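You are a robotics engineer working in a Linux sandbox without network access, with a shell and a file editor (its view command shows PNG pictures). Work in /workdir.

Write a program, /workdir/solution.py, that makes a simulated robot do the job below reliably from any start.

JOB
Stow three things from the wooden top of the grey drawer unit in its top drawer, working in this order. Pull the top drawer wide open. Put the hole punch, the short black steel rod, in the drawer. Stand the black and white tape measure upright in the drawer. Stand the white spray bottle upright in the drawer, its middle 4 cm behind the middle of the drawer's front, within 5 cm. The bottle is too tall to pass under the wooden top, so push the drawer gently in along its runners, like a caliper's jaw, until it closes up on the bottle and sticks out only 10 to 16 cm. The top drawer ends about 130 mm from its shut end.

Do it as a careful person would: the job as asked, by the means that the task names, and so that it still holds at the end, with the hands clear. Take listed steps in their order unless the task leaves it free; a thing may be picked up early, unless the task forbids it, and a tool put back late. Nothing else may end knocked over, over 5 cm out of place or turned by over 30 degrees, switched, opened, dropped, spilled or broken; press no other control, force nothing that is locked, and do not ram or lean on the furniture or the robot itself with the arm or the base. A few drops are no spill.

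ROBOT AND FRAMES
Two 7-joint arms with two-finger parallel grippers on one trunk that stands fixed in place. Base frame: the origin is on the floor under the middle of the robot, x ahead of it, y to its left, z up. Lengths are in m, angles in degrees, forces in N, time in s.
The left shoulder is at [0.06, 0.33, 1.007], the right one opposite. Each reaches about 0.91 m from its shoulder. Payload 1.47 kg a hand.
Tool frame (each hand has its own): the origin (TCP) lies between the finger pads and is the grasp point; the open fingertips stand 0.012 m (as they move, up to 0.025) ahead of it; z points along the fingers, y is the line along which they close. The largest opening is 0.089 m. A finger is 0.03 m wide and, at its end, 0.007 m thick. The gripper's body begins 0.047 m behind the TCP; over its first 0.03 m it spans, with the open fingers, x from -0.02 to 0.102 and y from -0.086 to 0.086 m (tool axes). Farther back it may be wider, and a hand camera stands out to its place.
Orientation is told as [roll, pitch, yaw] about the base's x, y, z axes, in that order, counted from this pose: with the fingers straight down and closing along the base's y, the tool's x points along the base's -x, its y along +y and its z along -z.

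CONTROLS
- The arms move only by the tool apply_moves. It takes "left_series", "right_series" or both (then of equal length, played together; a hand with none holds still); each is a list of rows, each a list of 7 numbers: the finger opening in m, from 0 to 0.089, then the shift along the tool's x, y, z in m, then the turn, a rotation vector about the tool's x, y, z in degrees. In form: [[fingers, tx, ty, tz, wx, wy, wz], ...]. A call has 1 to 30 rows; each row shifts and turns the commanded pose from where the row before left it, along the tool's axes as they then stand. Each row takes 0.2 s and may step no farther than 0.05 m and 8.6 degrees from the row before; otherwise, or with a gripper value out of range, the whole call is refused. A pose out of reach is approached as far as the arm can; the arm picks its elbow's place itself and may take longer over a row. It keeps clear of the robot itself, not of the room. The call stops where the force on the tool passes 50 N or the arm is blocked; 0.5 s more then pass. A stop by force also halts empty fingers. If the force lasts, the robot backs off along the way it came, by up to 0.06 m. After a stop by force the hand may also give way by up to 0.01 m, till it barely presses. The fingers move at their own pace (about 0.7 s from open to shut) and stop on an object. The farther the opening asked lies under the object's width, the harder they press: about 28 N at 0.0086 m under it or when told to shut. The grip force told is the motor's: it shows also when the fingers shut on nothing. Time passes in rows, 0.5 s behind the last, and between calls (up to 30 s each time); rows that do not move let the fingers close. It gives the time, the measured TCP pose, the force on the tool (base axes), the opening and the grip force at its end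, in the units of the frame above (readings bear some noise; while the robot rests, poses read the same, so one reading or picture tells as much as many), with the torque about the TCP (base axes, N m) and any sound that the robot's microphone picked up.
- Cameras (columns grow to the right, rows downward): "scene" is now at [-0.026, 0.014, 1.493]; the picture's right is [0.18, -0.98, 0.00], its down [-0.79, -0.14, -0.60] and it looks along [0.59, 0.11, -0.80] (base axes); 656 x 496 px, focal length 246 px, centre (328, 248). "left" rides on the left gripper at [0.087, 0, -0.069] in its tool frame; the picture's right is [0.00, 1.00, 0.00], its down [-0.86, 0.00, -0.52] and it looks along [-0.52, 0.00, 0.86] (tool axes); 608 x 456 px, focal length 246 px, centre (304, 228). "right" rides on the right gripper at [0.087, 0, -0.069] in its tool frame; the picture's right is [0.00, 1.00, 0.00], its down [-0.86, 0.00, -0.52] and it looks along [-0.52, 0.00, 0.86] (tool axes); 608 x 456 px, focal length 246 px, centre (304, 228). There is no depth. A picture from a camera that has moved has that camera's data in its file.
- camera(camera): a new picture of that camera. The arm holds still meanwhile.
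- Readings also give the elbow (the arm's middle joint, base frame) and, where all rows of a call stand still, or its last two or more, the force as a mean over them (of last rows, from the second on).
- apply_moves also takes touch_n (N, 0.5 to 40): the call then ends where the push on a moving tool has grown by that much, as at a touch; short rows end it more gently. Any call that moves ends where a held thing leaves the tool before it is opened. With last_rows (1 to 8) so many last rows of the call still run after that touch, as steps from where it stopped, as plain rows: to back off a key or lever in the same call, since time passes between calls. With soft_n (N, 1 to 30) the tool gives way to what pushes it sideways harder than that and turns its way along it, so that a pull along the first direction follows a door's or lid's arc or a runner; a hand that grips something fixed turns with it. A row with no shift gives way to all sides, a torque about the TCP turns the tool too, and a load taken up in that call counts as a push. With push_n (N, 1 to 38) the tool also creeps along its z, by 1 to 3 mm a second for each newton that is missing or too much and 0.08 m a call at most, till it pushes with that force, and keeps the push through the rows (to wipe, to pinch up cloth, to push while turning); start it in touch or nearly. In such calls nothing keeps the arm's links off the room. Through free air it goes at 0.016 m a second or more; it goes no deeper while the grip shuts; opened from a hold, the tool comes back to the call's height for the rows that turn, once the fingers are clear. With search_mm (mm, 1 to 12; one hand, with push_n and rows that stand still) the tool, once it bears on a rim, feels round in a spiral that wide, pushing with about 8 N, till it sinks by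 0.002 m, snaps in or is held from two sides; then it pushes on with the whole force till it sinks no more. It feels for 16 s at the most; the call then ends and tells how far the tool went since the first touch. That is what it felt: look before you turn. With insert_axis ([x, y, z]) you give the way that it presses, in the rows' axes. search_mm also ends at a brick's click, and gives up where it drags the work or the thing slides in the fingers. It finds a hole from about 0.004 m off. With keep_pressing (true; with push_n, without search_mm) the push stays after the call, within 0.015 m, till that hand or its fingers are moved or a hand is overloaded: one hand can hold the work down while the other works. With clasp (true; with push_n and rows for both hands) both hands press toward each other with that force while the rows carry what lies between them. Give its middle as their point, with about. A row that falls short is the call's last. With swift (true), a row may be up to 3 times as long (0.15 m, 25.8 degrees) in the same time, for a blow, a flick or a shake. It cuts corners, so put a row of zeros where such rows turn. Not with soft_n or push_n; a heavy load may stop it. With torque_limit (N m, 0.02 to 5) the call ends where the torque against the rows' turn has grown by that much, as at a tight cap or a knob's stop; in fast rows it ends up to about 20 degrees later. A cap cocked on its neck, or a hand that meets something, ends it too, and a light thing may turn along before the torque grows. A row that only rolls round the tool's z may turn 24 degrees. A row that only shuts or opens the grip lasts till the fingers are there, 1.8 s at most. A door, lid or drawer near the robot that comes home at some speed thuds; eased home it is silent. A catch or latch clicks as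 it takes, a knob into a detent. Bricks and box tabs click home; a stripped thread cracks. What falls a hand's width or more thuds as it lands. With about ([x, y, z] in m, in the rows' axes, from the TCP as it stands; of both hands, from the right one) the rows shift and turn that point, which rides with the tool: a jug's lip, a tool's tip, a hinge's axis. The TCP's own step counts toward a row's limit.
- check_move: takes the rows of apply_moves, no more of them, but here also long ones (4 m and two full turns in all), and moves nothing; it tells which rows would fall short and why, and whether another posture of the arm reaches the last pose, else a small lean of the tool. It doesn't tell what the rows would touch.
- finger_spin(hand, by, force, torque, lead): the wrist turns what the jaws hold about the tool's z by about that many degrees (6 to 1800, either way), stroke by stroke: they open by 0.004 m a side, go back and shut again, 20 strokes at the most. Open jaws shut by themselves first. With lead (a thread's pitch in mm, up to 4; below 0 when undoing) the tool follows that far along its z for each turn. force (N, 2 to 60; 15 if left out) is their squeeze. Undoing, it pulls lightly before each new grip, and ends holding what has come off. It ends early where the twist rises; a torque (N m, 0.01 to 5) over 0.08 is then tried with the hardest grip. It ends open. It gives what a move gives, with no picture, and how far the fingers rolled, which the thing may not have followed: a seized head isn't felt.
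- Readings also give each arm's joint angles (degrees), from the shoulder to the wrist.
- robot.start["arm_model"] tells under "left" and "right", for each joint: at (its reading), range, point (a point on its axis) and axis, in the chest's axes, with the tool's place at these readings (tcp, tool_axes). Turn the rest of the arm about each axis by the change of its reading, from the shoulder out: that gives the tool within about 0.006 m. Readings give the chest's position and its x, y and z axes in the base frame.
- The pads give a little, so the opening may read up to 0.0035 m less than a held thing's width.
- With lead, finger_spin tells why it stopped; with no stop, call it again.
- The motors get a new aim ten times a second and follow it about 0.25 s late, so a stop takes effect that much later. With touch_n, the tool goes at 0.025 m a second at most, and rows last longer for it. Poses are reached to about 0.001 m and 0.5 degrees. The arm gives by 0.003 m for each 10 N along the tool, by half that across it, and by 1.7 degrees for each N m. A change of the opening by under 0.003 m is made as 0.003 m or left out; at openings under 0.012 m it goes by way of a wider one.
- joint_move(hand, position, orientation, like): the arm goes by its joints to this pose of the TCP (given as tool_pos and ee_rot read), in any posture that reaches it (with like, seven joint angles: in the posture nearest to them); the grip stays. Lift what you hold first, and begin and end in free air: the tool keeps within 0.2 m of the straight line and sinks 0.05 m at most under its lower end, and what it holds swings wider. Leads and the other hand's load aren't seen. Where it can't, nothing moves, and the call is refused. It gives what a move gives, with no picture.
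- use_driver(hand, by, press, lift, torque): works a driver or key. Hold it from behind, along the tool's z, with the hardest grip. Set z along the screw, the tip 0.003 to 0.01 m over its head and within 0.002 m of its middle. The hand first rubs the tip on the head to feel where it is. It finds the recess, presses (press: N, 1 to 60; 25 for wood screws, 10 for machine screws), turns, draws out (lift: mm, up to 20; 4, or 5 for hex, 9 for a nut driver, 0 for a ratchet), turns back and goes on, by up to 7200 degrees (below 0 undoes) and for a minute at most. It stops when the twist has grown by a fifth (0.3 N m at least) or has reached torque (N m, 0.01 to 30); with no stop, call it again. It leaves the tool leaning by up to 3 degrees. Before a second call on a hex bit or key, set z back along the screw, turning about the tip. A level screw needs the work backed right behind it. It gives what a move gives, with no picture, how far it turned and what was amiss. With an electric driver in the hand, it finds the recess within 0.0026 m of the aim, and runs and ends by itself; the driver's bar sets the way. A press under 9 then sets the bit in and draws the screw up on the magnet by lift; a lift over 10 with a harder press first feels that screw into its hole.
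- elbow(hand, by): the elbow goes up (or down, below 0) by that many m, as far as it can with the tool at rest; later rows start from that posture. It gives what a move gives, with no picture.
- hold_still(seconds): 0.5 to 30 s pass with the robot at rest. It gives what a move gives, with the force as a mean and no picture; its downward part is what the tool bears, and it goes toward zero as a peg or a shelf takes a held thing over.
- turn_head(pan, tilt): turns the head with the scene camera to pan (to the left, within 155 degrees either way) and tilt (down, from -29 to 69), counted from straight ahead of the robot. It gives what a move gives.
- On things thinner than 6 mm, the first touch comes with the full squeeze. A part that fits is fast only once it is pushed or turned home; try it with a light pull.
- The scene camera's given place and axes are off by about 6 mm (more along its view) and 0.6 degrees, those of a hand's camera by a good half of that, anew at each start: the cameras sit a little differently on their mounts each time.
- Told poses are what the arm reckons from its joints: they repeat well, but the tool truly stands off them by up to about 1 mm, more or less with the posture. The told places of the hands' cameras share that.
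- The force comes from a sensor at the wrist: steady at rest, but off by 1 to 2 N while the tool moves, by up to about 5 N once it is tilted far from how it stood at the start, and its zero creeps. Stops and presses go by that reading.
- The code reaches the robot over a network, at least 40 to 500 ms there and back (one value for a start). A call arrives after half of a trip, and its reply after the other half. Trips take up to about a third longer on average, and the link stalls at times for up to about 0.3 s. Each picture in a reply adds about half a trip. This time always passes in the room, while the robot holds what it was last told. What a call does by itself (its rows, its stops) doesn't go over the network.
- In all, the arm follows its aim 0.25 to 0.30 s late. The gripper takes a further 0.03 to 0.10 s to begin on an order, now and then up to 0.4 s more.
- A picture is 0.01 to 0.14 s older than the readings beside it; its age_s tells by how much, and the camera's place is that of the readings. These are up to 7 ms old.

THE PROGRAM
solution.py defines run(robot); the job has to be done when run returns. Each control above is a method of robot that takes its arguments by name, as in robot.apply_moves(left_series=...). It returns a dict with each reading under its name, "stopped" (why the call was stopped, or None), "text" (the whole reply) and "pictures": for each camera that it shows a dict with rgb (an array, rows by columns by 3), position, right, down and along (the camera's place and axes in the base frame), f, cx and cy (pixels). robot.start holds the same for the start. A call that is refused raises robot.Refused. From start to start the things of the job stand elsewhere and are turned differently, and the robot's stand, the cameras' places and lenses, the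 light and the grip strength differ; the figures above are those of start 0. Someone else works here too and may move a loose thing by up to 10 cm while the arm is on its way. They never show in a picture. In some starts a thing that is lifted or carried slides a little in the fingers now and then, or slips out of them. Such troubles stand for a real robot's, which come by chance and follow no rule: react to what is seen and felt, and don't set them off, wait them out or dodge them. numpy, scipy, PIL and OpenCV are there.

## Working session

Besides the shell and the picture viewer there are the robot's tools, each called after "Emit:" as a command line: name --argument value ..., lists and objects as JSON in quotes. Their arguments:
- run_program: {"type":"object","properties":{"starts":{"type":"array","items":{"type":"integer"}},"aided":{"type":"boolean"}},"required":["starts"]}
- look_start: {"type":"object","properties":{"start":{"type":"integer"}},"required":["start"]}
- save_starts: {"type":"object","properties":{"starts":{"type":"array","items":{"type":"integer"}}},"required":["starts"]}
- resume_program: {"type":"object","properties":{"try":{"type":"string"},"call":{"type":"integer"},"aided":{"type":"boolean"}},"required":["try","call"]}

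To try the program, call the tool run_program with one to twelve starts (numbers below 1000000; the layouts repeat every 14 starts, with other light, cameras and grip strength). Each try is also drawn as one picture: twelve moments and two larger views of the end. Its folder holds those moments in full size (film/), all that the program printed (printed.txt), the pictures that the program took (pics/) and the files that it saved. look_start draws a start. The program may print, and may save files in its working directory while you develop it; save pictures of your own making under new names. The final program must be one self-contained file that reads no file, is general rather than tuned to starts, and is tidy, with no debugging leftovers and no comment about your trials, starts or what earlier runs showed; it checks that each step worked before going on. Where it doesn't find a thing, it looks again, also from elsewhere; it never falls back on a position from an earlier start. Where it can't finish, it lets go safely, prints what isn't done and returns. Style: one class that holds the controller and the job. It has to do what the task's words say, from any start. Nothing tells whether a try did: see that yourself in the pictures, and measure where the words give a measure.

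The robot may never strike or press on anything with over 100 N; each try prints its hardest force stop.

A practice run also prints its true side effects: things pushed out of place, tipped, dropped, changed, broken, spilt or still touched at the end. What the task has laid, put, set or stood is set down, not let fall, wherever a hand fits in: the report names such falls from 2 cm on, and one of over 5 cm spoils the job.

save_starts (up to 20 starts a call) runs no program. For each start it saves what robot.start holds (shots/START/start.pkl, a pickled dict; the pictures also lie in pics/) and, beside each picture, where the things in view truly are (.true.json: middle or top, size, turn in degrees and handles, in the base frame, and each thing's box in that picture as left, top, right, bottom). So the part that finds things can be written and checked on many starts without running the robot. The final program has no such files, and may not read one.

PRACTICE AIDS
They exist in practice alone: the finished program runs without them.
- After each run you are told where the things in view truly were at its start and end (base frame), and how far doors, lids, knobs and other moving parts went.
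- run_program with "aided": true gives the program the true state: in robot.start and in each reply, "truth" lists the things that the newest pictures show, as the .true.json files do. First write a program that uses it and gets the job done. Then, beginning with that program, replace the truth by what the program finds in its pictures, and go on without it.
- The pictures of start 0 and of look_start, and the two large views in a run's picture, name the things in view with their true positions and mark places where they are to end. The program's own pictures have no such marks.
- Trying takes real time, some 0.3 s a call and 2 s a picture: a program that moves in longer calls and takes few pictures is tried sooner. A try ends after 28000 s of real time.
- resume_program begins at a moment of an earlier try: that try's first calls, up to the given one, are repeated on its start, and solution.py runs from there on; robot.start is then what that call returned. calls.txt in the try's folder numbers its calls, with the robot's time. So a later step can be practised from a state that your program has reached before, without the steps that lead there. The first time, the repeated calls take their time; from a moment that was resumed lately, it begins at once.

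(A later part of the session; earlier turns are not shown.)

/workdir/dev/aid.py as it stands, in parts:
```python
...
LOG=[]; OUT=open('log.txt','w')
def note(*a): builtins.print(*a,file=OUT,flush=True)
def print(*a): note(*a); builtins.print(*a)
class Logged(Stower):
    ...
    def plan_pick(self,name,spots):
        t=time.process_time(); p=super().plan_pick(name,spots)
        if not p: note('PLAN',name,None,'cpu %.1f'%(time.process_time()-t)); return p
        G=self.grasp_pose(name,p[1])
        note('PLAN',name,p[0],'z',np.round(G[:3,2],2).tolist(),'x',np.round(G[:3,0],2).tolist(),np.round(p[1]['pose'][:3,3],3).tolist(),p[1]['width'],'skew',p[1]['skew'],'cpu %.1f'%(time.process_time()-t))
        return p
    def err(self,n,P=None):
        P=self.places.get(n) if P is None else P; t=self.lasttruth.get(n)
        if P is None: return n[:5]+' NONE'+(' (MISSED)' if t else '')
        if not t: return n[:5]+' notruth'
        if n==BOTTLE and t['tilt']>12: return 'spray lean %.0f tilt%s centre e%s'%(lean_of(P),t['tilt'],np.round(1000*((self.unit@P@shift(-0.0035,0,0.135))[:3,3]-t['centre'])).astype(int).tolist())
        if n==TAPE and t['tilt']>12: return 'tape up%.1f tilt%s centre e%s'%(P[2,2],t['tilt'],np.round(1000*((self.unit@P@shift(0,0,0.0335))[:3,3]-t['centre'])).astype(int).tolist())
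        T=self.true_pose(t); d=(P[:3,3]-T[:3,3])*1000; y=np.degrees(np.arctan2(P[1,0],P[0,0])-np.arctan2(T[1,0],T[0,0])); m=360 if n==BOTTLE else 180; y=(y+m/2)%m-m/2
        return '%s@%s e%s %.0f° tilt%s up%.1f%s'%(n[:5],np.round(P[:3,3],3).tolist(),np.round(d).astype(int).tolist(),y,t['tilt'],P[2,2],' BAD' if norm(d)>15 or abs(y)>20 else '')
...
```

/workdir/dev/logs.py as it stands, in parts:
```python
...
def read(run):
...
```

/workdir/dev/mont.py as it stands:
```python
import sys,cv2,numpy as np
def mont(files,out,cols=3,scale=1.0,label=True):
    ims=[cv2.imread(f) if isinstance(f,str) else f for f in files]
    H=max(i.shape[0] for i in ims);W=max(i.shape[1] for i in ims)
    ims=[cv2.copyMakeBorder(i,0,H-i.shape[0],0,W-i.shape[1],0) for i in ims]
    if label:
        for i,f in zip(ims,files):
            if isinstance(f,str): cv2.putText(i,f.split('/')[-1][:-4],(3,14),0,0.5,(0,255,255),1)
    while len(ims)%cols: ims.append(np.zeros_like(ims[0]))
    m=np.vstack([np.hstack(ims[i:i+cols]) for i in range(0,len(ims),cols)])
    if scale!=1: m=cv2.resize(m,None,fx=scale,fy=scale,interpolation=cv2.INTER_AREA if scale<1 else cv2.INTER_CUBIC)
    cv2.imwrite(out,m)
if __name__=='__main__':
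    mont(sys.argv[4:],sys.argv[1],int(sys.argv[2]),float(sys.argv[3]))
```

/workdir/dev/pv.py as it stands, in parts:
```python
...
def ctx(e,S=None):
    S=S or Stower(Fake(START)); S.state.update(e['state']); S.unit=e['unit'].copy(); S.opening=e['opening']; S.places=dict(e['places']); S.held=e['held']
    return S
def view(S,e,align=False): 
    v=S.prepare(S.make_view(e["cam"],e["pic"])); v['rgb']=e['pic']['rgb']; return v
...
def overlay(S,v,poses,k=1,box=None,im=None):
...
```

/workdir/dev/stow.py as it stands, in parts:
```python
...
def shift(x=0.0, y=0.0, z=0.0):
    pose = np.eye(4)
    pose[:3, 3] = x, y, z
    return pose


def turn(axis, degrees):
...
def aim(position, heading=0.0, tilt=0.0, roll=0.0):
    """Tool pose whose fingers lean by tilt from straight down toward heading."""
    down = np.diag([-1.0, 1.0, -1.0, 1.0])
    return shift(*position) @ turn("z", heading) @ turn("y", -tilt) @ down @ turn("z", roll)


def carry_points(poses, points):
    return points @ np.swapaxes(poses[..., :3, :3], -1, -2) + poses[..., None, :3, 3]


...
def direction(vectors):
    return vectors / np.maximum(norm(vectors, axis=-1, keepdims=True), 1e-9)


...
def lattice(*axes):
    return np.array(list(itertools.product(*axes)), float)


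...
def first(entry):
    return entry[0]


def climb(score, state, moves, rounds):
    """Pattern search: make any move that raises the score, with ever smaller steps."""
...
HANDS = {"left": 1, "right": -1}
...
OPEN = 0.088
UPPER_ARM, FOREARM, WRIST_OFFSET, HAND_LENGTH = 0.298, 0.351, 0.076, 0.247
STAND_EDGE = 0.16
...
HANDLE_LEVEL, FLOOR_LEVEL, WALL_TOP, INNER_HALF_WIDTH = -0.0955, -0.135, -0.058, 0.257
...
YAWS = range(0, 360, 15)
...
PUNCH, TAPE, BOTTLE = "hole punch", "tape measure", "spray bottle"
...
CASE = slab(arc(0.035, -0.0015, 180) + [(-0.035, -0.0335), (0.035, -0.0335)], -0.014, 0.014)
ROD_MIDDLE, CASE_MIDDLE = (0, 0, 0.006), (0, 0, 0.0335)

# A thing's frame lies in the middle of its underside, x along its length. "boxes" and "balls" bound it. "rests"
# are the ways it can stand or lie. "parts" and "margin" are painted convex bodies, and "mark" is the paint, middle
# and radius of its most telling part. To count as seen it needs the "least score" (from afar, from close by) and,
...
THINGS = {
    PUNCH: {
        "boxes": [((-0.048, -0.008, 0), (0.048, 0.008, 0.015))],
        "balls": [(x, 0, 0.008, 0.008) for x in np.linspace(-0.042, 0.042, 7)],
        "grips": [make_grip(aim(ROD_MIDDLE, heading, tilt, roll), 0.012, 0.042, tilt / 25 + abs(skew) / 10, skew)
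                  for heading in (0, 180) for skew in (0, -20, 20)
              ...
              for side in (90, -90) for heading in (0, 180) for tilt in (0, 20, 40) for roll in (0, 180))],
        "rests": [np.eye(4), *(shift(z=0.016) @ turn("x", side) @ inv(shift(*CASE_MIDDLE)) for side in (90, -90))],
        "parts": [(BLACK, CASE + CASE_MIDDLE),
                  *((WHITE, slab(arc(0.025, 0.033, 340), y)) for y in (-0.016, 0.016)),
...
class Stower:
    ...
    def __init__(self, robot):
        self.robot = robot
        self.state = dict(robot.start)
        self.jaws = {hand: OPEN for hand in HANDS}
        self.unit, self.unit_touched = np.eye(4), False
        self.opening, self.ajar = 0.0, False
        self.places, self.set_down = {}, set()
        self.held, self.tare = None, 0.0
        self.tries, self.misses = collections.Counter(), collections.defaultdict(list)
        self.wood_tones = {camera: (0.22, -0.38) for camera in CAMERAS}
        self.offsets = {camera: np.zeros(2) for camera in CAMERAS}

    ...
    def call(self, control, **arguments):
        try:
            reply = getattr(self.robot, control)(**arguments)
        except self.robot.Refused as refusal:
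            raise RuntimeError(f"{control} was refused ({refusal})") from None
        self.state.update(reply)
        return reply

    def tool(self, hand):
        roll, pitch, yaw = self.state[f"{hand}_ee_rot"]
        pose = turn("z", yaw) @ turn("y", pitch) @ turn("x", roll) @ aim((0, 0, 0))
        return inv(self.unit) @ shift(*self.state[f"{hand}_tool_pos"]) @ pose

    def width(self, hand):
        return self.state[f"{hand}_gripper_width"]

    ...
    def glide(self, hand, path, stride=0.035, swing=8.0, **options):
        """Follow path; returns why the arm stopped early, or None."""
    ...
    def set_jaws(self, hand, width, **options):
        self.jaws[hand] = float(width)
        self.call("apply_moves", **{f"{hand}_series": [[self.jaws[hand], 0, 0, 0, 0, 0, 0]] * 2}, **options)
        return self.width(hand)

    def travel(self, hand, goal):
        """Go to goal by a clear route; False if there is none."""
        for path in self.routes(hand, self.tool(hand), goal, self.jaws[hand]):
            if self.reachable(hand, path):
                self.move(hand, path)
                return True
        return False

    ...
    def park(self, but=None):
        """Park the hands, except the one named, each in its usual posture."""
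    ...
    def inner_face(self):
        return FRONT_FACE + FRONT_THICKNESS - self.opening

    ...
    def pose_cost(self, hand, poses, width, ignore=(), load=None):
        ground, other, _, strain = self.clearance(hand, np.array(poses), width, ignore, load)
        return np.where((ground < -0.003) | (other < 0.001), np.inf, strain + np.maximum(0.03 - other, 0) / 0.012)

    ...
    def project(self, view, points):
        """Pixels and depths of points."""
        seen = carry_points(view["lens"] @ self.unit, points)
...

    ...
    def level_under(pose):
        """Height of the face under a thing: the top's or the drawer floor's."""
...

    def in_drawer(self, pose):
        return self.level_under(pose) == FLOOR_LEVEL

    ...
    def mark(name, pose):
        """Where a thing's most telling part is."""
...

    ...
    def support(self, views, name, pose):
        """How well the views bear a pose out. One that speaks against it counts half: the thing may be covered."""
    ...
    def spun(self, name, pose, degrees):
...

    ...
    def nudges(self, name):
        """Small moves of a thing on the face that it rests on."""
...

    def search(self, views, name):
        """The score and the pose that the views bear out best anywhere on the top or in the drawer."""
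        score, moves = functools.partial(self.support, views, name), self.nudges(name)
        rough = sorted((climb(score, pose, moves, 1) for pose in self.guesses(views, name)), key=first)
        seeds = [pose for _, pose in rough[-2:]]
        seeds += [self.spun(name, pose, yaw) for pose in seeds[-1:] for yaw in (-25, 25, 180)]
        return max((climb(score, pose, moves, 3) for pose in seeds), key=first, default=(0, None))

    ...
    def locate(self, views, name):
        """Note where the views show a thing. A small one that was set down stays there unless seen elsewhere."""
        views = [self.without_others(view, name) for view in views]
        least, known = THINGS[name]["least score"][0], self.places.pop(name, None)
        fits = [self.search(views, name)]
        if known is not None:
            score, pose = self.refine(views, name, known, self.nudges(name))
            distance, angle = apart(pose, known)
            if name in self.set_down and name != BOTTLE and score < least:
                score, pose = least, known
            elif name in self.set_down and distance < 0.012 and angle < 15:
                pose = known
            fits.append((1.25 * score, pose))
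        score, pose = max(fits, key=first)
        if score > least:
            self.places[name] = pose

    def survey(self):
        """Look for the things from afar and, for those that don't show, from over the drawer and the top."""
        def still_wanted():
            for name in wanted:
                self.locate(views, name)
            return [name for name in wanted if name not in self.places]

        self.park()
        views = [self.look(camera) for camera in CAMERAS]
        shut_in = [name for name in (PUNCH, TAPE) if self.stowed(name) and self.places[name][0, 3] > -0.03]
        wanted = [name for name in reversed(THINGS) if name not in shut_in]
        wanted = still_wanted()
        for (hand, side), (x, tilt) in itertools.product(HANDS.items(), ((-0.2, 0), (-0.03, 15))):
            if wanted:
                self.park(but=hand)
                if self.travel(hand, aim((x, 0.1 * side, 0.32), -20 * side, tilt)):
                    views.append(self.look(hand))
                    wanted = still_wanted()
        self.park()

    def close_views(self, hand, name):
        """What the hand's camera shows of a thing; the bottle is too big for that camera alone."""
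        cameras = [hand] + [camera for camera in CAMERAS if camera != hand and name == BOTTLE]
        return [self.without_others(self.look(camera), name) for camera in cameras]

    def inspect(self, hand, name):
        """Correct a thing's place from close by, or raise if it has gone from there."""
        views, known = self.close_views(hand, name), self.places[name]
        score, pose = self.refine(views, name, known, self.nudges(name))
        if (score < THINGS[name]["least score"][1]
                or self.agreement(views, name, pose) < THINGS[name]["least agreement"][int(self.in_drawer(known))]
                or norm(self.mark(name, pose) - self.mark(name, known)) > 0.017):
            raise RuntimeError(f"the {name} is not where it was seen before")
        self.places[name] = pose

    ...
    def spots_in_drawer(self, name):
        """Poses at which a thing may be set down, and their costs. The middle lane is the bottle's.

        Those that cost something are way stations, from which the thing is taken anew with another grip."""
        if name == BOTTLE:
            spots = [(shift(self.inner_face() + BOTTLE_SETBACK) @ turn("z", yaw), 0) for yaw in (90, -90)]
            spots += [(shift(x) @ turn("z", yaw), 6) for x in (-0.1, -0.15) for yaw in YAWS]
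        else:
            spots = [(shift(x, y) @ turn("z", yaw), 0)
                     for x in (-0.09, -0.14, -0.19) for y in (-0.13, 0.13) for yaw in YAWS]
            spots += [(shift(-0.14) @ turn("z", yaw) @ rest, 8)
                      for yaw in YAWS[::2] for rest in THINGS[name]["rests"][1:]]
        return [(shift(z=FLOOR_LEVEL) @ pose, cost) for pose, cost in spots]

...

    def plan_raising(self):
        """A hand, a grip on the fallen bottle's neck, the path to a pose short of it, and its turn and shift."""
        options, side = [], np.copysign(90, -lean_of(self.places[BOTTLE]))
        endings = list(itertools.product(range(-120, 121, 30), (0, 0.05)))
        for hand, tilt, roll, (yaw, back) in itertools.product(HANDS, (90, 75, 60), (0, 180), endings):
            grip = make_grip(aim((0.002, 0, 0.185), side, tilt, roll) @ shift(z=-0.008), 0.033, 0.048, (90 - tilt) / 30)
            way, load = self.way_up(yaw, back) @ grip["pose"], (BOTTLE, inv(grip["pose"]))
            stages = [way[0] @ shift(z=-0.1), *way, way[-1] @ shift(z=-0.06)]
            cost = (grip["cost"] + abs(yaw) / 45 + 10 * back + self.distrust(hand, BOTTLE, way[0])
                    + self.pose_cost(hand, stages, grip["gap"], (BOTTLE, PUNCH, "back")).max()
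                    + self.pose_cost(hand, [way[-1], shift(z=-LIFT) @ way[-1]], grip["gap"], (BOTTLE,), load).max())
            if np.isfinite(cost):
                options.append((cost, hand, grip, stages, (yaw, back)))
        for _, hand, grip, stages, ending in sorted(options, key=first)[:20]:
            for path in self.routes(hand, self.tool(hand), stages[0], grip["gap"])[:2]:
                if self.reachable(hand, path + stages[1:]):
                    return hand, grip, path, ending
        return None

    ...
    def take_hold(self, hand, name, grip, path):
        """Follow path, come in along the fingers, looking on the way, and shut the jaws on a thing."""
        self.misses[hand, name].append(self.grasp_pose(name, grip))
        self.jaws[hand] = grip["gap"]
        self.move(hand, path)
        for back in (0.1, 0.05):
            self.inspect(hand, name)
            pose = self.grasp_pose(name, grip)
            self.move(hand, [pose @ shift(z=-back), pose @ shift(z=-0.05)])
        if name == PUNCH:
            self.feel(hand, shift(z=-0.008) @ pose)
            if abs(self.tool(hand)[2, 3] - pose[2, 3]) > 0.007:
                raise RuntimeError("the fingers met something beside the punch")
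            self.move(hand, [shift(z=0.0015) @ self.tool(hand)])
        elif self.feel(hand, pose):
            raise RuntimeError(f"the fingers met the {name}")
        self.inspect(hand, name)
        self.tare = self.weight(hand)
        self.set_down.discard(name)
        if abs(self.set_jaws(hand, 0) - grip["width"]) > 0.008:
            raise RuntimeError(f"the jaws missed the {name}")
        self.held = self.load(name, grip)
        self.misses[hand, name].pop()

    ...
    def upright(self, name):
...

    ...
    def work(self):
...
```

```bash
cd /workdir; python - <<'E'
from PIL import Image
import glob
names=['110_left','111_right','117_left','119_left','122_left','135_left','136_right','193_left']
W,H=608,456
im=Image.new('RGB',(W*3,H*3))
for k,n in enumerate(names):
    im.paste(Image.open(f'runs/018_start18/pics/{n}.png').crop((0,0,W,H)),(k%3*W,k//3*H))
im.save('/tmp/a.png')
E
awk '/INSPECT 20/,/SURVEY 29/' runs/018_start18/log.txt | grep -v CHECK | cut -c1-240
```

```text
INSPECT 20 tape @[0.294, -0.004, 0.0] e[-4, -3, 0] -1° tilt1 up1.0 sc 47.5 ag 0.94 mv 0 before [-4, -3, 0] -1° tilt1 up1.0
  174.2 r n2  [0.2946, -0.0044, 0.0345] F [-0.5, -0.2, 0.1] M [-0.08, -0.01, -0.05] w 0.032 q [2, 60, 33, 60, -3, 19, -33] st 0.5 
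  176.1 r n4  [0.2944, -0.0041, 0.0589] F [-0.3, -0.2, -2.8] M [0.05, -0.04, -0.02] w 0.032 q [2, 58, 32, 59, -3, 22, -32] st 0.6 
  181.7 r n18  [-0.0895, 0.1303, 0.0604] F [-0.1, -0.1, -0.2] M [0.03, -0.03, -0.01] w 0.0 q [128, 48, -78, 117, 6, 24, 61] st 0.0 stopped in row 18 (right hand): the held thing left the tool heard: thud
Trouble: the right hand did not arrive: stopped in row 18 (right hand): the held thing left the tool.
  183.2 r n2  [-0.0895, 0.1304, 0.0602] F [0.0, -0.1, -0.3] M [0.03, -0.04, 0.0] w 0.0179 q [128, 48, -78, 117, 6, 24, 61] st 0.0 
  185.7 r n7  [-0.1356, 0.1307, 0.1381] F [0.0, 0.0, -0.4] M [0.01, -0.04, -0.03] w 0.0179 q [141, 45, -91, 116, 3, 35, 59] st 0.0 
  192.6 r n27  [-0.2404, -0.3831, 0.3059] F [-0.2, -0.3, -0.4] M [0.06, -0.03, -0.01] w 0.0877 q [120, 47, -172, 120, 34, 108, 91] st 0.0 
  JM right 199.9 [-2.2, -51.8, -16.7, 123.3, 11.0, 92.6, 122.5] None
SURVEY 23 open 0.3948/0.3947 hole @[-0.091, -0.13, -0.135] e[0, 4, 0] 4° tilt88 up1.0 | tape up0.0 tilt90 centre e[-1, 5, 0] | spray@[0.121, 0.213, 0.0] e[-2, 5, 0] 2° tilt0 up1.0 ['spra 442', 'tape 31', 'hole 24'] cpu 4.5
PLAN tape measure left z [0.43, 0.64, -0.64] x [0.36, 0.53, 0.77] [0.0, 0.0, 0.03] 0.072 skew 0 cpu 1.0
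  212.6 l n18  [-0.1207, 0.1425, -0.0464] F [0.1, 0.1, -0.3] M [0.03, 0.04, 0.04] w 0.0877 q [18, 12, 32, 133, -57, 71, 145] st 0.0 
INSPECT 24 tape up0.0 tilt90 centre e[1, 1, 0] sc 11.8 ag 0.46 mv 3 before [-1, 5, 0]
  214.8 l n3  [-0.0952, 0.1709, -0.0787] F [0.0, 0.1, -0.2] M [0.03, 0.04, 0.02] w 0.0877 q [17, 18, 28, 130, -61, 70, 148] st 0.0 
INSPECT 25 tape up0.0 tilt90 centre e[2, 1, 0] sc 12.2 ag 0.47 mv 2 before [1, 1, 0]
  216.9 l n2  [-0.0911, 0.1677, -0.0778] F [0.1, 0.2, -0.4] M [0.02, 0.03, 0.03] w 0.0877 q [17, 21, 27, 127, -59, 73, 149] st 0.1 
  220.0 l n11 {'touch_n': 3.0} [-0.0759, 0.2034, -0.1098] F [0.1, 0.2, -0.5] M [0.05, 0.04, 0.02] w 0.0877 q [15, 24, 24, 129, -65, 68, 152] st 0.2 
INSPECT 26 tape up0.0 tilt90 centre e[2, 3, 0] sc 16.5 ag 0.62 mv 2 before [2, 1, 0]
  223.1 l n2  [-0.0759, 0.2034, -0.1098] F [-0.1, 0.4, 0.0] M [-0.08, 0.04, 0.03] w 0.0686 q [15, 24, 24, 129, -65, 68, 152] st 0.2 
  224.8 l n4  [-0.076, 0.2041, -0.0849] F [0.0, 0.2, -3.2] M [0.06, 0.03, 0.02] w 0.0686 q [14, 19, 24, 130, -62, 69, 148] st 0.1 
  231.7 l n27  [-0.1814, 0.1278, -0.0799] F [0.0, 0.3, -2.5] M [-0.06, 0.0, 0.03] w 0.0686 q [-5, 28, 37, 114, -4, 80, 21] st 0.0 
  234.1 l n9 {'touch_n': 2.5} [-0.1814, 0.1275, -0.1042] F [0.2, 0.1, -2.6] M [-0.02, 0.01, 0.02] w 0.0686 q [-4, 31, 35, 115, -6, 77, 22] st 0.0 stopped in row 7 (left hand): TOUCH
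  235.8 l n2  [-0.1814, 0.1274, -0.104] F [0.1, 0.0, 0.1] M [-0.01, 0.02, 0.02] w 0.0862 q [-4, 31, 35, 114, -6, 77, 21] st 0.0 
MOVED 235.8 tape measure (0.35, 0.134, 0.796, 77.0, 93) -> (0.351, 0.141, 0.795, 78.0, 101)
  238.2 l n7  [-0.1441, 0.1174, -0.0185] F [0.1, -0.1, -0.4] M [-0.01, 0.06, 0.03] w 0.0862 q [-3, 28, 36, 102, -4, 92, 20] st 0.0 
  245.8 l n30  [-0.2385, 0.3753, 0.3063] F [0.0, 0.3, -0.6] M [-0.03, -0.05, -0.02] w 0.0862 q [-56, -47, 6, 120, 33, 107, 93] st 0.0 
  JM left 248.0 [-2.3, -52.1, -16.6, 123.6, 10.8, 92.5, 122.7] None
SURVEY 29 open 0.3948/0.3947 hole @[-0.091, -0.13, -0.135] e[0, 4, 0] 4° tilt88 up1.0 | tape up1.0 tilt101 centre e[-1, -8, -2] | spray@[0.121, 0.213, 0.0] e[-2, 5, 0] 2° tilt0 up1.0 ['spra 445', 'tape 64', 'hole 24'] cpu 4.9
```

View /tmp/a.png

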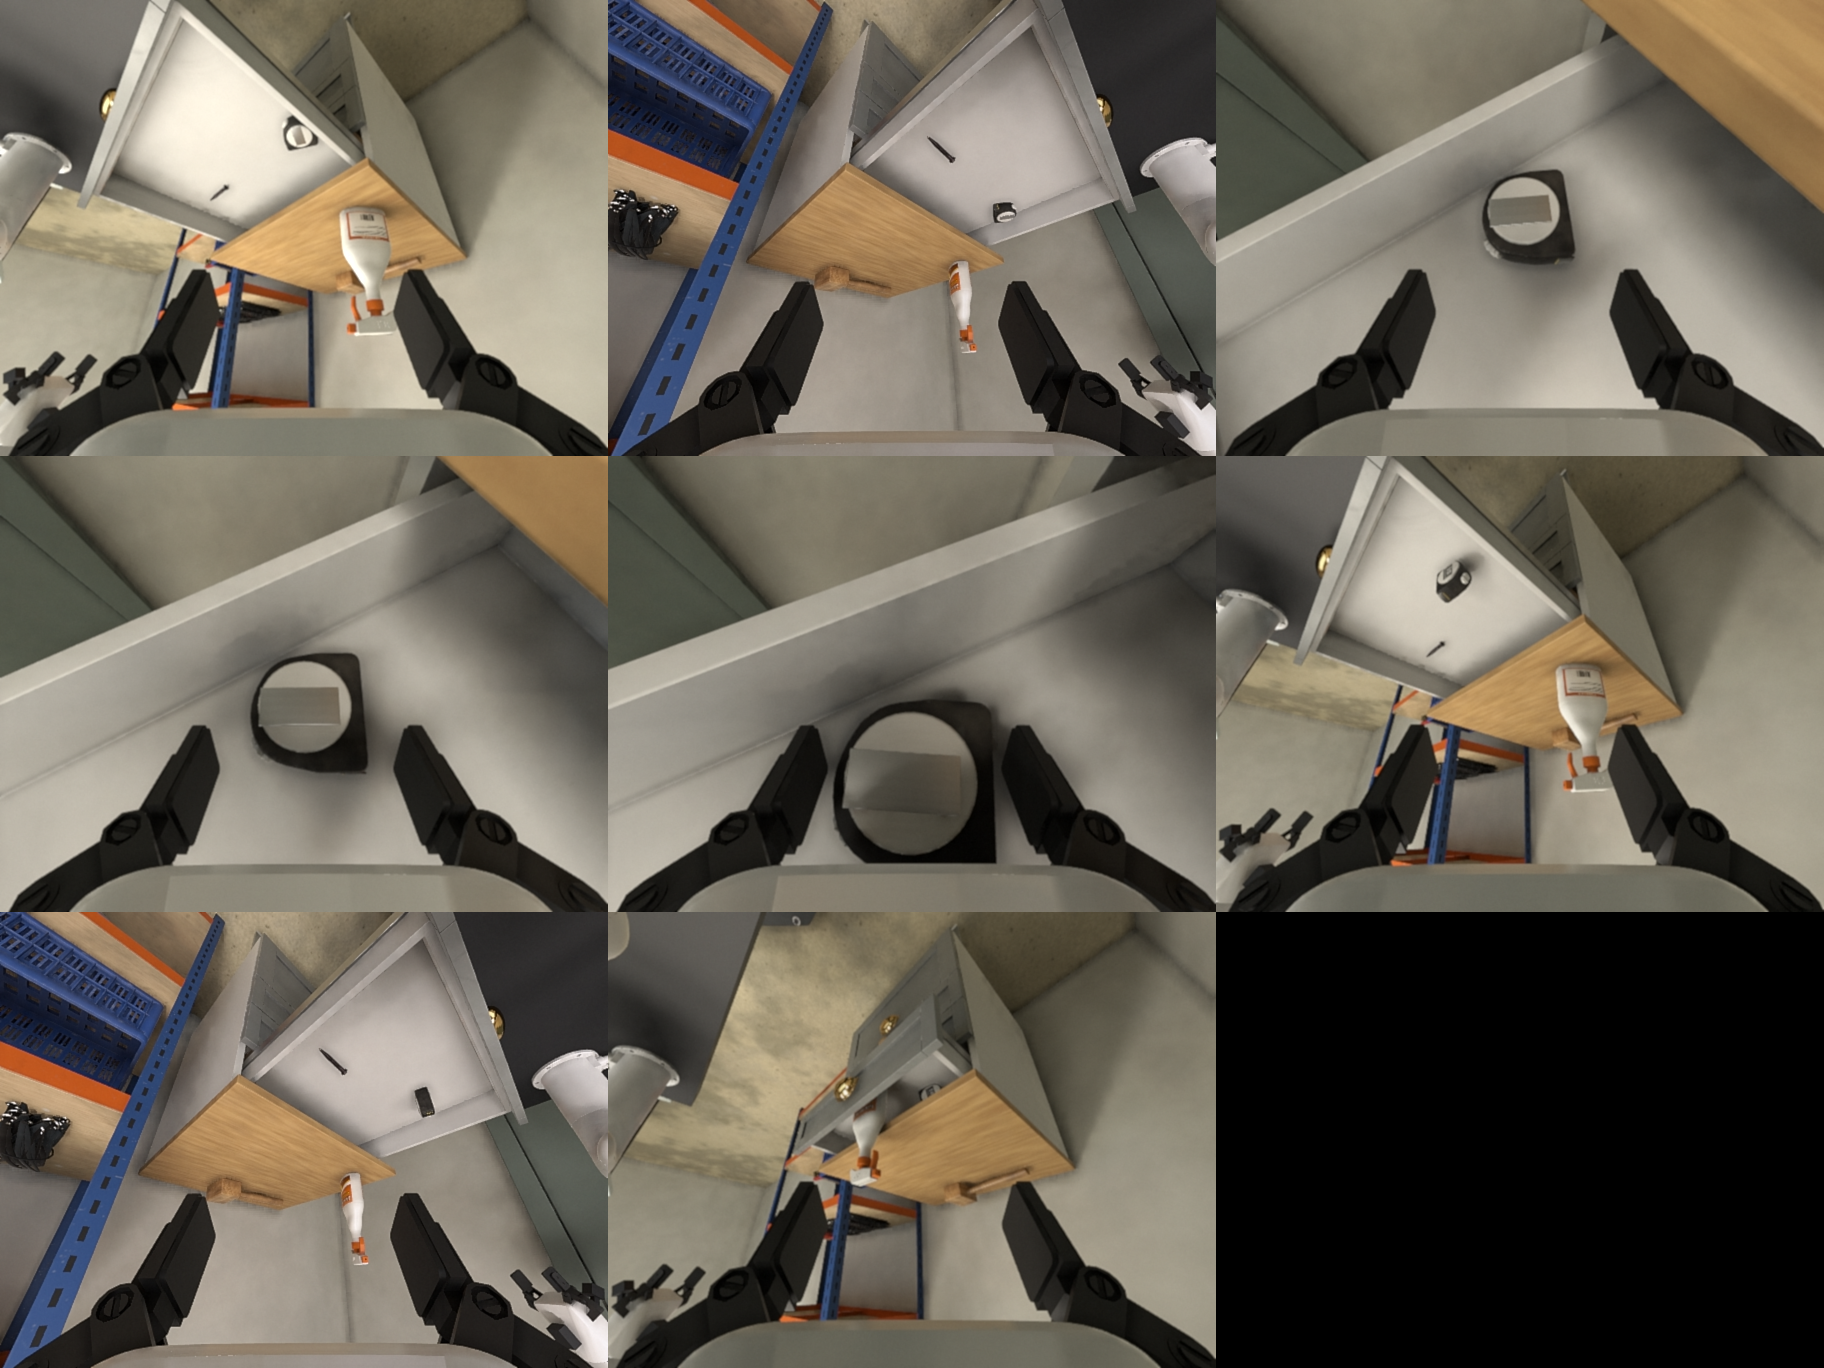

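```bash
cd /workdir/dev; cat logs.py fake.py pv.py f1.py p1.py sm.sh; grep -l "tape up" ../runs/*/log.txt
```

```text
import pickle,glob,cv2,numpy as np,sys
from numpy.linalg import inv,norm
from stow import *
def read(run):
    L=pickle.load(open(run+'/log.pkl','rb'))
    old=int(run.split('/')[-1][:3])<=10
    for e in L:
        if old:
            e['unit']=e['unit']@shift(0.001); e['places']={n:shift(-0.001)@P for n,P in e['places'].items()}
        p=e['pic']; p['rgb']=cv2.imdecode(p['rgb'],1)
        for k in('position','right','down','along'): p[k]=np.array(p[k])
    return L
def tool(state,hand):
    roll,pitch,yaw=state[f"{hand}_ee_rot"]
    return shift(*state[f"{hand}_tool_pos"])@turn("z",yaw)@turn("y",pitch)@turn("x",roll)@aim((0,0,0))
def true_pose(t):
    n=t['name']; c=t['centre']
    if n==PUNCH: return shift(c[0],c[1],c[2]-0.006)@turn('z',t['yaw']-90)
    if n==TAPE: return shift(c[0],c[1],c[2]-0.0335)@turn('z',t['yaw'])
    return shift(c[0],c[1],c[2]-0.135)@turn('z',t['yaw'])@shift(0.0035)
from logs import *
import stow
class Fake:
    def __init__(s,start): s.start=start
    def check_move(s,**k): return {'text':'every row is in reach'}
def at(run,idx=-1):
    L=pickle.load(open(run+'/log.pkl','rb')); e=L[idx]
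    st=pickle.load(open('../shots/0/start.pkl','rb')); S=Stower(Fake(st)); S.state.update(e['state']); S.unit=e['unit']; S.opening=e['opening']; S.places=dict(e['places'])
    return S
from fake import *
from mont import mont
START=pickle.load(open('../shots/0/start.pkl','rb'))
def ctx(e,S=None):
    S=S or Stower(Fake(START)); S.state.update(e['state']); S.unit=e['unit'].copy(); S.opening=e['opening']; S.places=dict(e['places']); S.held=e['held']
    return S
def view(S,e,align=False): 
    v=S.prepare(S.make_view(e["cam"],e["pic"])); v['rgb']=e['pic']['rgb']; return v
def classes(v):
    sh=v['colours']; im=sh[0][...,None]*[80,160,200]+sh[1][...,None]*[230,230,230]+sh[3][...,None]*[0,0,255]
    im[v['hidden']]=im[v['hidden']]*0.5+[100,30,0]
    return im.astype(np.uint8)
def overlay(S,v,poses,k=1,box=None,im=None):
    im=(v['rgb'][:,:,::-1] if im is None else im).copy()
    x0,y0,x1,y1=box or (0,0,im.shape[1],im.shape[0])
    im=cv2.resize(im[y0:y1,x0:x1],None,fx=k,fy=k,interpolation=cv2.INTER_CUBIC)
    def poly(pts,col):
        o=S.outline(v,pts)
        if o is not None: cv2.polylines(im,[np.int32(((o/16+0.5-[x0,y0])*k-0.5)*16)],True,col,1,cv2.LINE_AA,4)
    poly(TOP_POINTS,(255,0,0)); poly(lattice(np.linspace(S.inner_face(),0.1,9),np.linspace(-1,1,9)*INNER_HALF_WIDTH,(WALL_TOP,)),(0,255,255))
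    for n,P in poses.items():
        for paint,pts in THINGS[n]['parts']: poly(carry_points(P,pts),{ORANGE:(255,255,0),WHITE:(0,200,0),BLACK:(255,0,255),STREAK:(255,0,255)}.get(paint,(128,128,0)))
    return im
def truths(S,e): return {n:inv(S.unit)@true_pose(t) for n,t in e['truth'].items() if n in THINGS}
from pv import *
import time
L=read('../runs/'+sys.argv[1]); k=int(sys.argv[2]); n=sys.argv[3] if len(sys.argv)>3 else 'b'; n={'b':BOTTLE,'t':TAPE,'p':PUNCH}[n]; S=None
for e in L[k:k+3]: S=ctx(e,S)
V=[view(S,e) for e in L[k:k+3]]; t=time.time()
sc,P=S.search([S.without_others(v,n) for v in V],n); print(sc,np.round(P,3),lean_of(P),time.time()-t,S.agreement(V,n,P)); print(e['truth'].get(n), (S.unit@P@shift(-0.0035,0,0.135))[:3,3])
ims=[]
for v in V:
    c=S.project(v,carry_points(P,np.array([[0,0,0.13 if n==BOTTLE else 0.02]])))[0][0].astype(int); x0,y0=np.maximum(c-80,0); box=(x0,y0,x0+160,y0+160)
    ims.append(overlay(S,v,{n:P},3,box))
for v in V:
    c=S.project(v,carry_points(P,np.array([[0,0,0.13 if n==BOTTLE else 0.02]])))[0][0].astype(int); x0,y0=np.maximum(c-80,0); box=(x0,y0,x0+160,y0+160)
    ims.append(overlay(S,v,{},3,box))
mont(ims,'/tmp/a.png',3)
if n==BOTTLE and P[2,2]<0.99:
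    S.places[n]=P; t=time.time(); p=S.plan_raising(); print(p and (p[0],np.round(p[1],2),p[3]),time.time()-t)
from pv import *
L=read('../runs/'+sys.argv[1]); ims=[]
for k in map(int,sys.argv[2:]):
    e=L[k]; S=ctx(e); v=view(S,e); P=dict(S.places)
    if S.held: P[S.held[0]]=S.tool([h for h in HANDS if not S.parked(h)][0])@S.held[1]
    im=overlay(S,v,P); im[v['hidden']]=im[v['hidden']]*0.75+[50,0,0]; cv2.putText(im,str(k),(3,14),0,0.5,(0,255,255),1); ims.append(im)
mont(ims,'/tmp/a.png',min(3,len(ims)))
#!/bin/bash
# summary of runs
for d in $(ls -d ../runs/$1_* | sort -V); do echo "== $d"; grep -E "Trouble|MOVED|BAD|RAISE|Not done|Traceback|Error|heard|None cpu" $d/log.txt | cut -c1-${2:-200} | head -${3:-14}; done
../runs/018_start18/log.txt
```

```bash
cd /workdir; for d in runs/01[3-8]_start*; do echo "$d $(grep -h Trouble $d/printed.txt | cut -c1-110 | tr '\n' '|' | cut -c1-330)"; done
```

```text
runs/013_start0 
runs/013_start10 Trouble: the tape measure is not where it was seen before.|Trouble: the right hand did not arrive: out of reach.|
runs/013_start11 Trouble: the right hand did not arrive: stopped in row 20 (right hand): the held thing left the tool; the comm|Trouble: no hand gets at the hole punch.|Trouble: no hand gets at the hole punch.|Trouble: no hand gets at the hole punch.|Trouble: no hand gets at the hole punch.|Trouble: no hand gets at the hole punch.|Trouble: no ha
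runs/013_start12 
runs/014_start0 
runs/014_start1 
runs/014_start11 Trouble: the right hand did not arrive: stopped in row 4 (right hand): the held thing left the tool; the comma|Trouble: the right hand did not arrive: stopped in row 4 (right hand): the held thing left the tool; the comma|Trouble: the right hand did not arrive: stopped in row 6 (right hand): the held thing left the tool; the com
runs/014_start13 
runs/014_start2 Trouble: the right hand did not arrive: stopped in row 18 (right hand): the held thing left the tool; the comm|Trouble: the jaws missed the spray bottle.|Trouble: the jaws missed the spray bottle.|Trouble: the left hand did not arrive: out of reach.|Trouble: the jaws missed the spray bottle.|Trouble: the jaws missed the spray bo
runs/014_start3 
runs/014_start4 Trouble: the hole punch slipped from the jaws.|
runs/014_start5 
runs/014_start6 
runs/014_start7 Trouble: the left hand did not arrive: stopped in row 17 (left hand): the held thing left the tool; the comman|
runs/014_start8 
runs/014_start9 
runs/015_start11 Trouble: the fingers met the spray bottle.|Trouble: the fingers met the spray bottle.|Trouble: the fingers met the spray bottle.|Trouble: the fingers met the spray bottle.|Trouble: the fingers met the spray bottle.|Trouble: the fingers met the spray bottle.|Trouble: the fingers met the spray bottle.|Trouble: the fingers met the 
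runs/016_start11 
runs/017_start14 Trouble: the spray bottle is not where it was seen before.|
runs/017_start15 Trouble: the right hand did not arrive: stopped in row 8 (right hand): the held thing left the tool; the comma|Trouble: the right hand did not arrive: stopped in row 5 (right hand): the held thing left the tool; the comma|
runs/017_start16 
runs/017_start17 Trouble: the right hand did not arrive: stopped in row 5 (right hand): the held thing left the tool; the comma|Trouble: the right hand did not arrive: stopped in row 18 (right hand): the held thing left the tool; the comm|Trouble: the right hand did not arrive: stopped in row 1 (right hand): the held thing left the tool; the com
runs/017_start18 Trouble: the spray bottle is not where it was seen before.|Trouble: the spray bottle is not where it was seen before.|Trouble: the spray bottle is not where it was seen before.|Trouble: the spray bottle is not where it was seen before.|Trouble: the spray bottle is not where it was seen before.|Trouble: the spray bottle is not wh
runs/017_start19 Trouble: the left hand did not arrive: stopped in row 30 (left hand): the held thing left the tool; the comman|
runs/017_start20 Trouble: the left hand did not arrive: stopped in row 5 (left hand): the force on the tool passed its limit at|
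runs/017_start21 
runs/017_start22 
runs/017_start23 Trouble: the spray bottle is not where it was seen before.|Trouble: the spray bottle is not where it was seen before.|Trouble: the spray bottle is not where it was seen before.|Trouble: the spray bottle is not where it was seen before.|Trouble: the spray bottle is not where it was seen before.|Trouble: the spray bottle is not wh
runs/017_start24 Trouble: the right hand did not arrive: stopped in row 5 (right hand): the held thing left the tool; the comma|Trouble: the right hand did not arrive: stopped in row 4 (right hand): the held thing left the tool; the comma|
runs/017_start25 
runs/018_start17 
runs/018_start18 Trouble: the right hand did not arrive: stopped in row 18 (right hand): the held thing left the tool.|
runs/018_start20 
runs/018_start23 
```

```bash
cd /workdir/dev; export OMP_NUM_THREADS=1 OPENBLAS_NUM_THREADS=1; cat > t1.py <<'E'
from pv import *
L=read('../runs/018_start18')
for k in (20,22,24,25,26,27): print(k,L[k]['cam'],L[k]['truth'].get(TAPE))
def yawscan(S,V,P):
    out=[]
    mv=S.nudges(TAPE)[1:]
    for y in range(0,360,15):
        s,Q=climb(lambda p:S.support(V,TAPE,p),S.spun(TAPE,P,y),mv,3); out.append((y,round(float(s),1),Q))
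    return out
ims=[]
for ks in ([21,22,23],[24],[25],[26]):
    S=None
    for k in ks: S=ctx(L[k],S)
    P=L[24]['places'][TAPE]
    V=[view(S,L[k]) for k in ks]
    o=yawscan(S,V,P); print(ks,[(y,s) for y,s,_ in o])
    Q=max(o,key=lambda t:t[1])[2]; v=V[0]
    c=S.project(v,carry_points(Q,np.array([CASE_MIDDLE])))[0][0].astype(int); r=25 if len(ks)>1 else 110; x0,y0=np.maximum(c-r,0)
    ims.append(overlay(S,v,{TAPE:Q},220/r,(x0,y0,x0+2*r,y0+2*r)))
mont(ims,'/tmp/a.png',4)
E
python t1.py
```

```text
20 right {'name': 'tape measure', 'centre': [0.838, 0.003, 0.928], 'size': [0.072, 0.032, 0.067], 'yaw': -134.0, 'tilt': 1, 'foot_top_z': [0.895, 0.962]}
22 right {'name': 'tape measure', 'centre': [0.461, 0.203, 0.776], 'size': [0.072, 0.032, 0.067], 'yaw': -119.0, 'tilt': 90, 'foot_top_z': [0.76, 0.792]}
24 left {'name': 'tape measure', 'centre': [0.461, 0.203, 0.776], 'size': [0.072, 0.032, 0.067], 'yaw': -119.0, 'tilt': 90, 'foot_top_z': [0.76, 0.792]}
25 left {'name': 'tape measure', 'centre': [0.461, 0.203, 0.776], 'size': [0.072, 0.032, 0.067], 'yaw': -119.0, 'tilt': 90, 'foot_top_z': [0.76, 0.792]}
26 left {'name': 'tape measure', 'centre': [0.461, 0.203, 0.776], 'size': [0.072, 0.032, 0.067], 'yaw': -119.0, 'tilt': 90, 'foot_top_z': [0.76, 0.792]}
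27 left {'name': 'tape measure', 'centre': [0.351, 0.141, 0.795], 'size': [0.072, 0.032, 0.067], 'yaw': 78.0, 'tilt': 101, 'foot_top_z': [0.752, 0.837]}
[21, 22, 23] [(0, 30.9), (15, 21.5), (30, 16.7), (45, 14.8), (60, 11.6), (75, 14.5), (90, 15.8), (105, 20.2), (120, 21.8), (135, 21.2), (150, 23.2), (165, 25.5), (180, 25.7), (195, 8.9), (210, 20.6), (225, 19.4), (240, 22.0), (255, 30.3), (270, 36.2), (285, 34.3), (300, 26.9), (315, 20.6), (330, 21.0), (345, 27.8)]
[24] [(0, 11.9), (15, 12.1), (30, 9.6), (45, 8.0), (60, 7.5), (75, 7.8), (90, 8.3), (105, 8.5), (120, 8.9), (135, 9.0), (150, 9.6), (165, 11.1), (180, 11.7), (195, 10.0), (210, 9.1), (225, 9.1), (240, 10.6), (255, 14.0), (270, 17.6), (285, 16.1), (300, 12.7), (315, 10.7), (330, 10.4), (345, 11.0)]
[25] [(0, 12.0), (15, 12.3), (30, 10.6), (45, 9.5), (60, 8.8), (75, 8.5), (90, 8.2), (105, 8.6), (120, 8.0), (135, 8.3), (150, 9.6), (165, 11.9), (180, 13.1), (195, 11.4), (210, 9.4), (225, 8.7), (240, 9.9), (255, 13.2), (270, 17.8), (285, 17.2), (300, 13.8), (315, 11.2), (330, 10.2), (345, 10.7)]
[26] [(0, 16.9), (15, 15.8), (30, 14.9), (45, 14.2), (60, 13.7), (75, 13.1), (90, 12.4), (105, 13.1), (120, 13.8), (135, 14.7), (150, 14.9), (165, 15.2), (180, 15.5), (195, 15.4), (210, 15.9), (225, 16.4), (240, 16.9), (255, 18.1), (270, 19.8), (285, 18.2), (300, 16.0), (315, 14.7), (330, 14.9), (345, 16.2)]
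```

View /tmp/a.png

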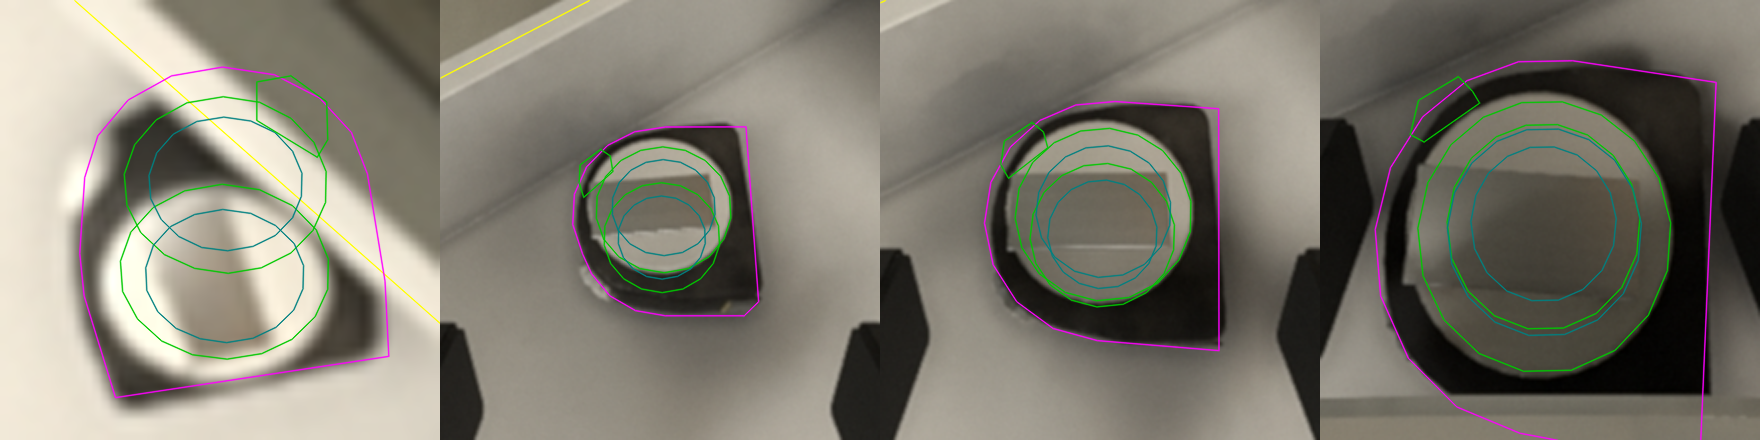

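```bash
cd /workdir/dev; python - <<'E'
s=open('stow.py').read()
def rep(a,b,n=1):
    global s
    assert s.count(a)==n,(s.count(a),a)
    s=s.replace(a,b)
rep('''ROD_MIDDLE, CASE_MIDDLE = (0, 0, 0.006), (0, 0, 0.0335)
''','''ROD_MIDDLE, CASE_MIDDLE = (0, 0, 0.006), (0, 0, 0.0335)
ON_A_FACE = [shift(z=0.016) @ turn("x", side) @ inv(shift(*CASE_MIDDLE)) for side in (90, -90)]
ON_THE_RIM = [shift(z=0.0345) @ turn("y", roll) @ inv(shift(*CASE_MIDDLE)) for roll in (98, 130, 165)]
''')
rep('''        "rests": [np.eye(4), *(shift(z=0.016) @ turn("x", side) @ inv(shift(*CASE_MIDDLE)) for side in (90, -90))],
''','''        "rests": [np.eye(4), *ON_A_FACE, *ON_THE_RIM],
''')
rep('''            spots += [(shift(-0.14) @ turn("z", yaw) @ rest, 8)
                      for yaw in YAWS[::2] for rest in THINGS[name]["rests"][1:]]
''','''        if name == TAPE:
            spots += [(shift(-0.14) @ turn("z", yaw) @ rest, 8) for yaw in YAWS[::2] for rest in ON_A_FACE]
''')
rep('''        self.places, self.set_down = {}, set()
''','''        self.places, self.set_down, self.studied = {}, set(), set()
''')
rep('''        self.set_down.discard(name)
''','''        self.set_down.discard(name)
        self.studied.discard(name)
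''')
rep('''UPPER_ARM, FOREARM,''','''CAMERA_PLACE = (0.087, 0, -0.069)
UPPER_ARM, FOREARM,''')
rep('''        score, pose = max(fits, key=first)
        if score > least:
            self.places[name] = pose
''','''        score, pose = max(fits, key=first)
        if name in self.studied and score > least and norm(self.mark(name, pose) - self.mark(name, known)) < 0.02:
            pose = known
        else:
            self.studied.discard(name)
        if score > least:
            self.places[name] = pose

    def viewpoints(self):
        """Hands and tool poses from which a face of the tape measure is seen from close by, the best first."""
        middle, options = self.mark(TAPE, self.places[TAPE]), []
        tools = np.array([aim(middle, *angles) @ shift(z=-0.12) for angles in lattice(YAWS, (0, 15, 30), (0, 180))])
        sight = direction(carry_points(tools, np.array([CAMERA_PLACE]))[:, 0] - middle)
        cost = 8 * np.maximum(0.75 - np.abs(sight @ self.places[TAPE][:3, 1]), 0)
        if self.in_drawer(self.places[TAPE]):
            wall, top = (middle + sight * (level - FLOOR_LEVEL) / sight[:, 2:] for level in (WALL_TOP, 0))
            covered = [top[:, 0], self.inner_face() - wall[:, 0], np.abs(wall[:, 1]) - INNER_HALF_WIDTH]
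            cost += 100 * np.maximum(np.max(covered, axis=0) + 0.03, 0)
        for hand in HANDS:
            options += [(total, hand, tool) for total, tool in zip(cost + self.pose_cost(hand, tools, OPEN), tools)]
        return [(hand, tool) for total, hand, tool in sorted(options, key=first)[:8] if np.isfinite(total)]

    def study_tape(self):
        """Tell which way up the tape measure is. Only a close look shows the two corners of its base well."""
        hand = next((hand for hand, tool in self.viewpoints() if self.travel(hand, tool)), None)
        if not hand:
            return
        views, known, moves = self.close_views(hand, TAPE), self.places[TAPE], self.nudges(TAPE)
        score = functools.partial(self.support, views, TAPE)
        spot = shift(*self.mark(TAPE, known)[:2], self.level_under(known))
        seeds = [spot @ turn("z", yaw) @ shift(*-self.mark(TAPE, rest)[:2]) @ rest
                 for rest in THINGS[TAPE]["rests"] for yaw in YAWS[::2]]
        rough = sorted((climb(score, pose, moves, 1) for pose in [known, *seeds]), key=first)[-8:]
        best, pose = max((climb(score, pose, moves, 3) for _, pose in rough), key=first)
        if best > THINGS[TAPE]["least score"][1]:
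            self.places[TAPE] = pose
            self.studied.add(TAPE)
''')
rep('''                    wanted = still_wanted()
        self.park()
''','''                    wanted = still_wanted()
        self.park()
        if TAPE in self.places.keys() - self.studied and (self.in_drawer(self.places[TAPE]) or not self.upright(TAPE)):
            self.study_tape()
            self.park()
''')
rep('''        seeds += [self.spun(name, pose, yaw) for pose in seeds[-1:] for yaw in (-25, 25, 180)]
''','''        seeds += [self.spun(name, pose, yaw) for pose in seeds[-1:] for yaw in (-25, 25, -90, 90, 180)]
''')
open('stow.py','w').write(s)

a=open('aid.py').read()
a=a.replace('''    def plan_raising(self):
        p=super().plan_raising(); note('RAISE\'''','''    def study_tape(self):
        b=self.err(TAPE); self.tag='STUDY'; self.lasttruth={}; t=time.process_time(); n=len(LOG); super().study_tape(); P=self.places[TAPE]
        note('STUDY',len(LOG)-1 if len(LOG)>n else 'NOVIEW',self.err(TAPE),'y%.1f'%P[2,1],TAPE in self.studied,'far:',b,'cpu %.1f'%(time.process_time()-t)); self.tag='SURVEY'
    def plan_raising(self):
        p=super().plan_raising(); note('RAISE\'''')
a=a.replace("'tape up%.1f tilt%s centre e%s'%(P[2,2],t['tilt'],","'tape seen tilt %.0f%s true tilt%s z%.3f centre e%s'%(np.degrees(np.arccos(np.clip(P[2,2],-1,1))),'L' if abs(P[2,1])>0.9 else '',t['tilt'],t['centre'][2],")
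open('aid.py','w').write(a)
E
cat > droptape.py <<'E'

class TapeDropper(Logged):
    """practice only: drops or mislays the tape several times, to exercise the recovery"""
    def __init__(self,robot):
        super().__init__(robot)
        self.rng=np.random.default_rng(int(robot.start['pictures']['scene']['rgb'].sum())%100000)
        self.left=4; self.set_down.add(PUNCH)
    def steps_left(self):
        s=super().steps_left(); self.tries.clear() if self.left else None
        return {k:v for k,v in s.items() if 'tape' in k or 'wide' in k}
    def release(self,hand):
        if self.left and self.held and self.held[0]==TAPE and self.width(hand)>0.01 and (self.tool(hand)@self.held[1])[2,2]>0.9:
            self.left-=1; r=self.rng; T=self.tool(hand); up=shift(z=r.uniform(0.05,0.17))@T
            G=shift(r.uniform(-0.08,0.06),r.uniform(-0.05,0.05)-0.4*T[1,3])@up@turn('y',r.uniform(-40,40))@turn('x',r.uniform(-20,20))
            if not np.isfinite(self.pose_cost(hand,[G],OPEN,(),self.held)).all(): G=up
            self.glide(hand,[up,G]); self.set_jaws(hand,OPEN); self.held=None; note('Trouble DROP'); self.call('hold_still',seconds=1)
            raise RuntimeError('dropped on purpose')
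        super().release(hand)
def run(robot):
    try: TapeDropper(robot).work()
    except Exception: print(traceback.format_exc()[-900:])
    finally: pickle.dump(LOG,open('log.pkl','wb'))
E
cat stow.py aid.py droptape.py > ../solution.py; python -c "import ast;ast.parse(open('../solution.py').read())"
export OMP_NUM_THREADS=1 OPENBLAS_NUM_THREADS=1; cat > t2.py <<'E'
from pv import *
import time
L=read('../runs/018_start18')
for k in (24,30):
    S=ctx(L[k]); S.state.update(L[22]['state']); t=time.time(); vp=S.viewpoints(); print(time.time()-t,[(h,np.round(T[:3,2],2).tolist(),np.round(T[:3,0],2).tolist()) for h,T in vp[:3]])
E
python t2.py
```

```text
0.014326333999633789 [('left', [0.0, 0.0, -1.0], [-0.87, -0.5, 0.0]), ('left', [0.22, 0.13, -0.97], [-0.84, -0.48, -0.26]), ('left', [0.22, 0.13, -0.97], [0.84, 0.48, 0.26])]
0.012260913848876953 [('right', [0.5, 0.0, -0.87], [-0.87, 0.0, -0.5]), ('right', [0.43, -0.25, -0.87], [-0.75, 0.43, -0.5]), ('right', [0.48, -0.13, -0.87], [-0.84, 0.22, -0.5])]
```

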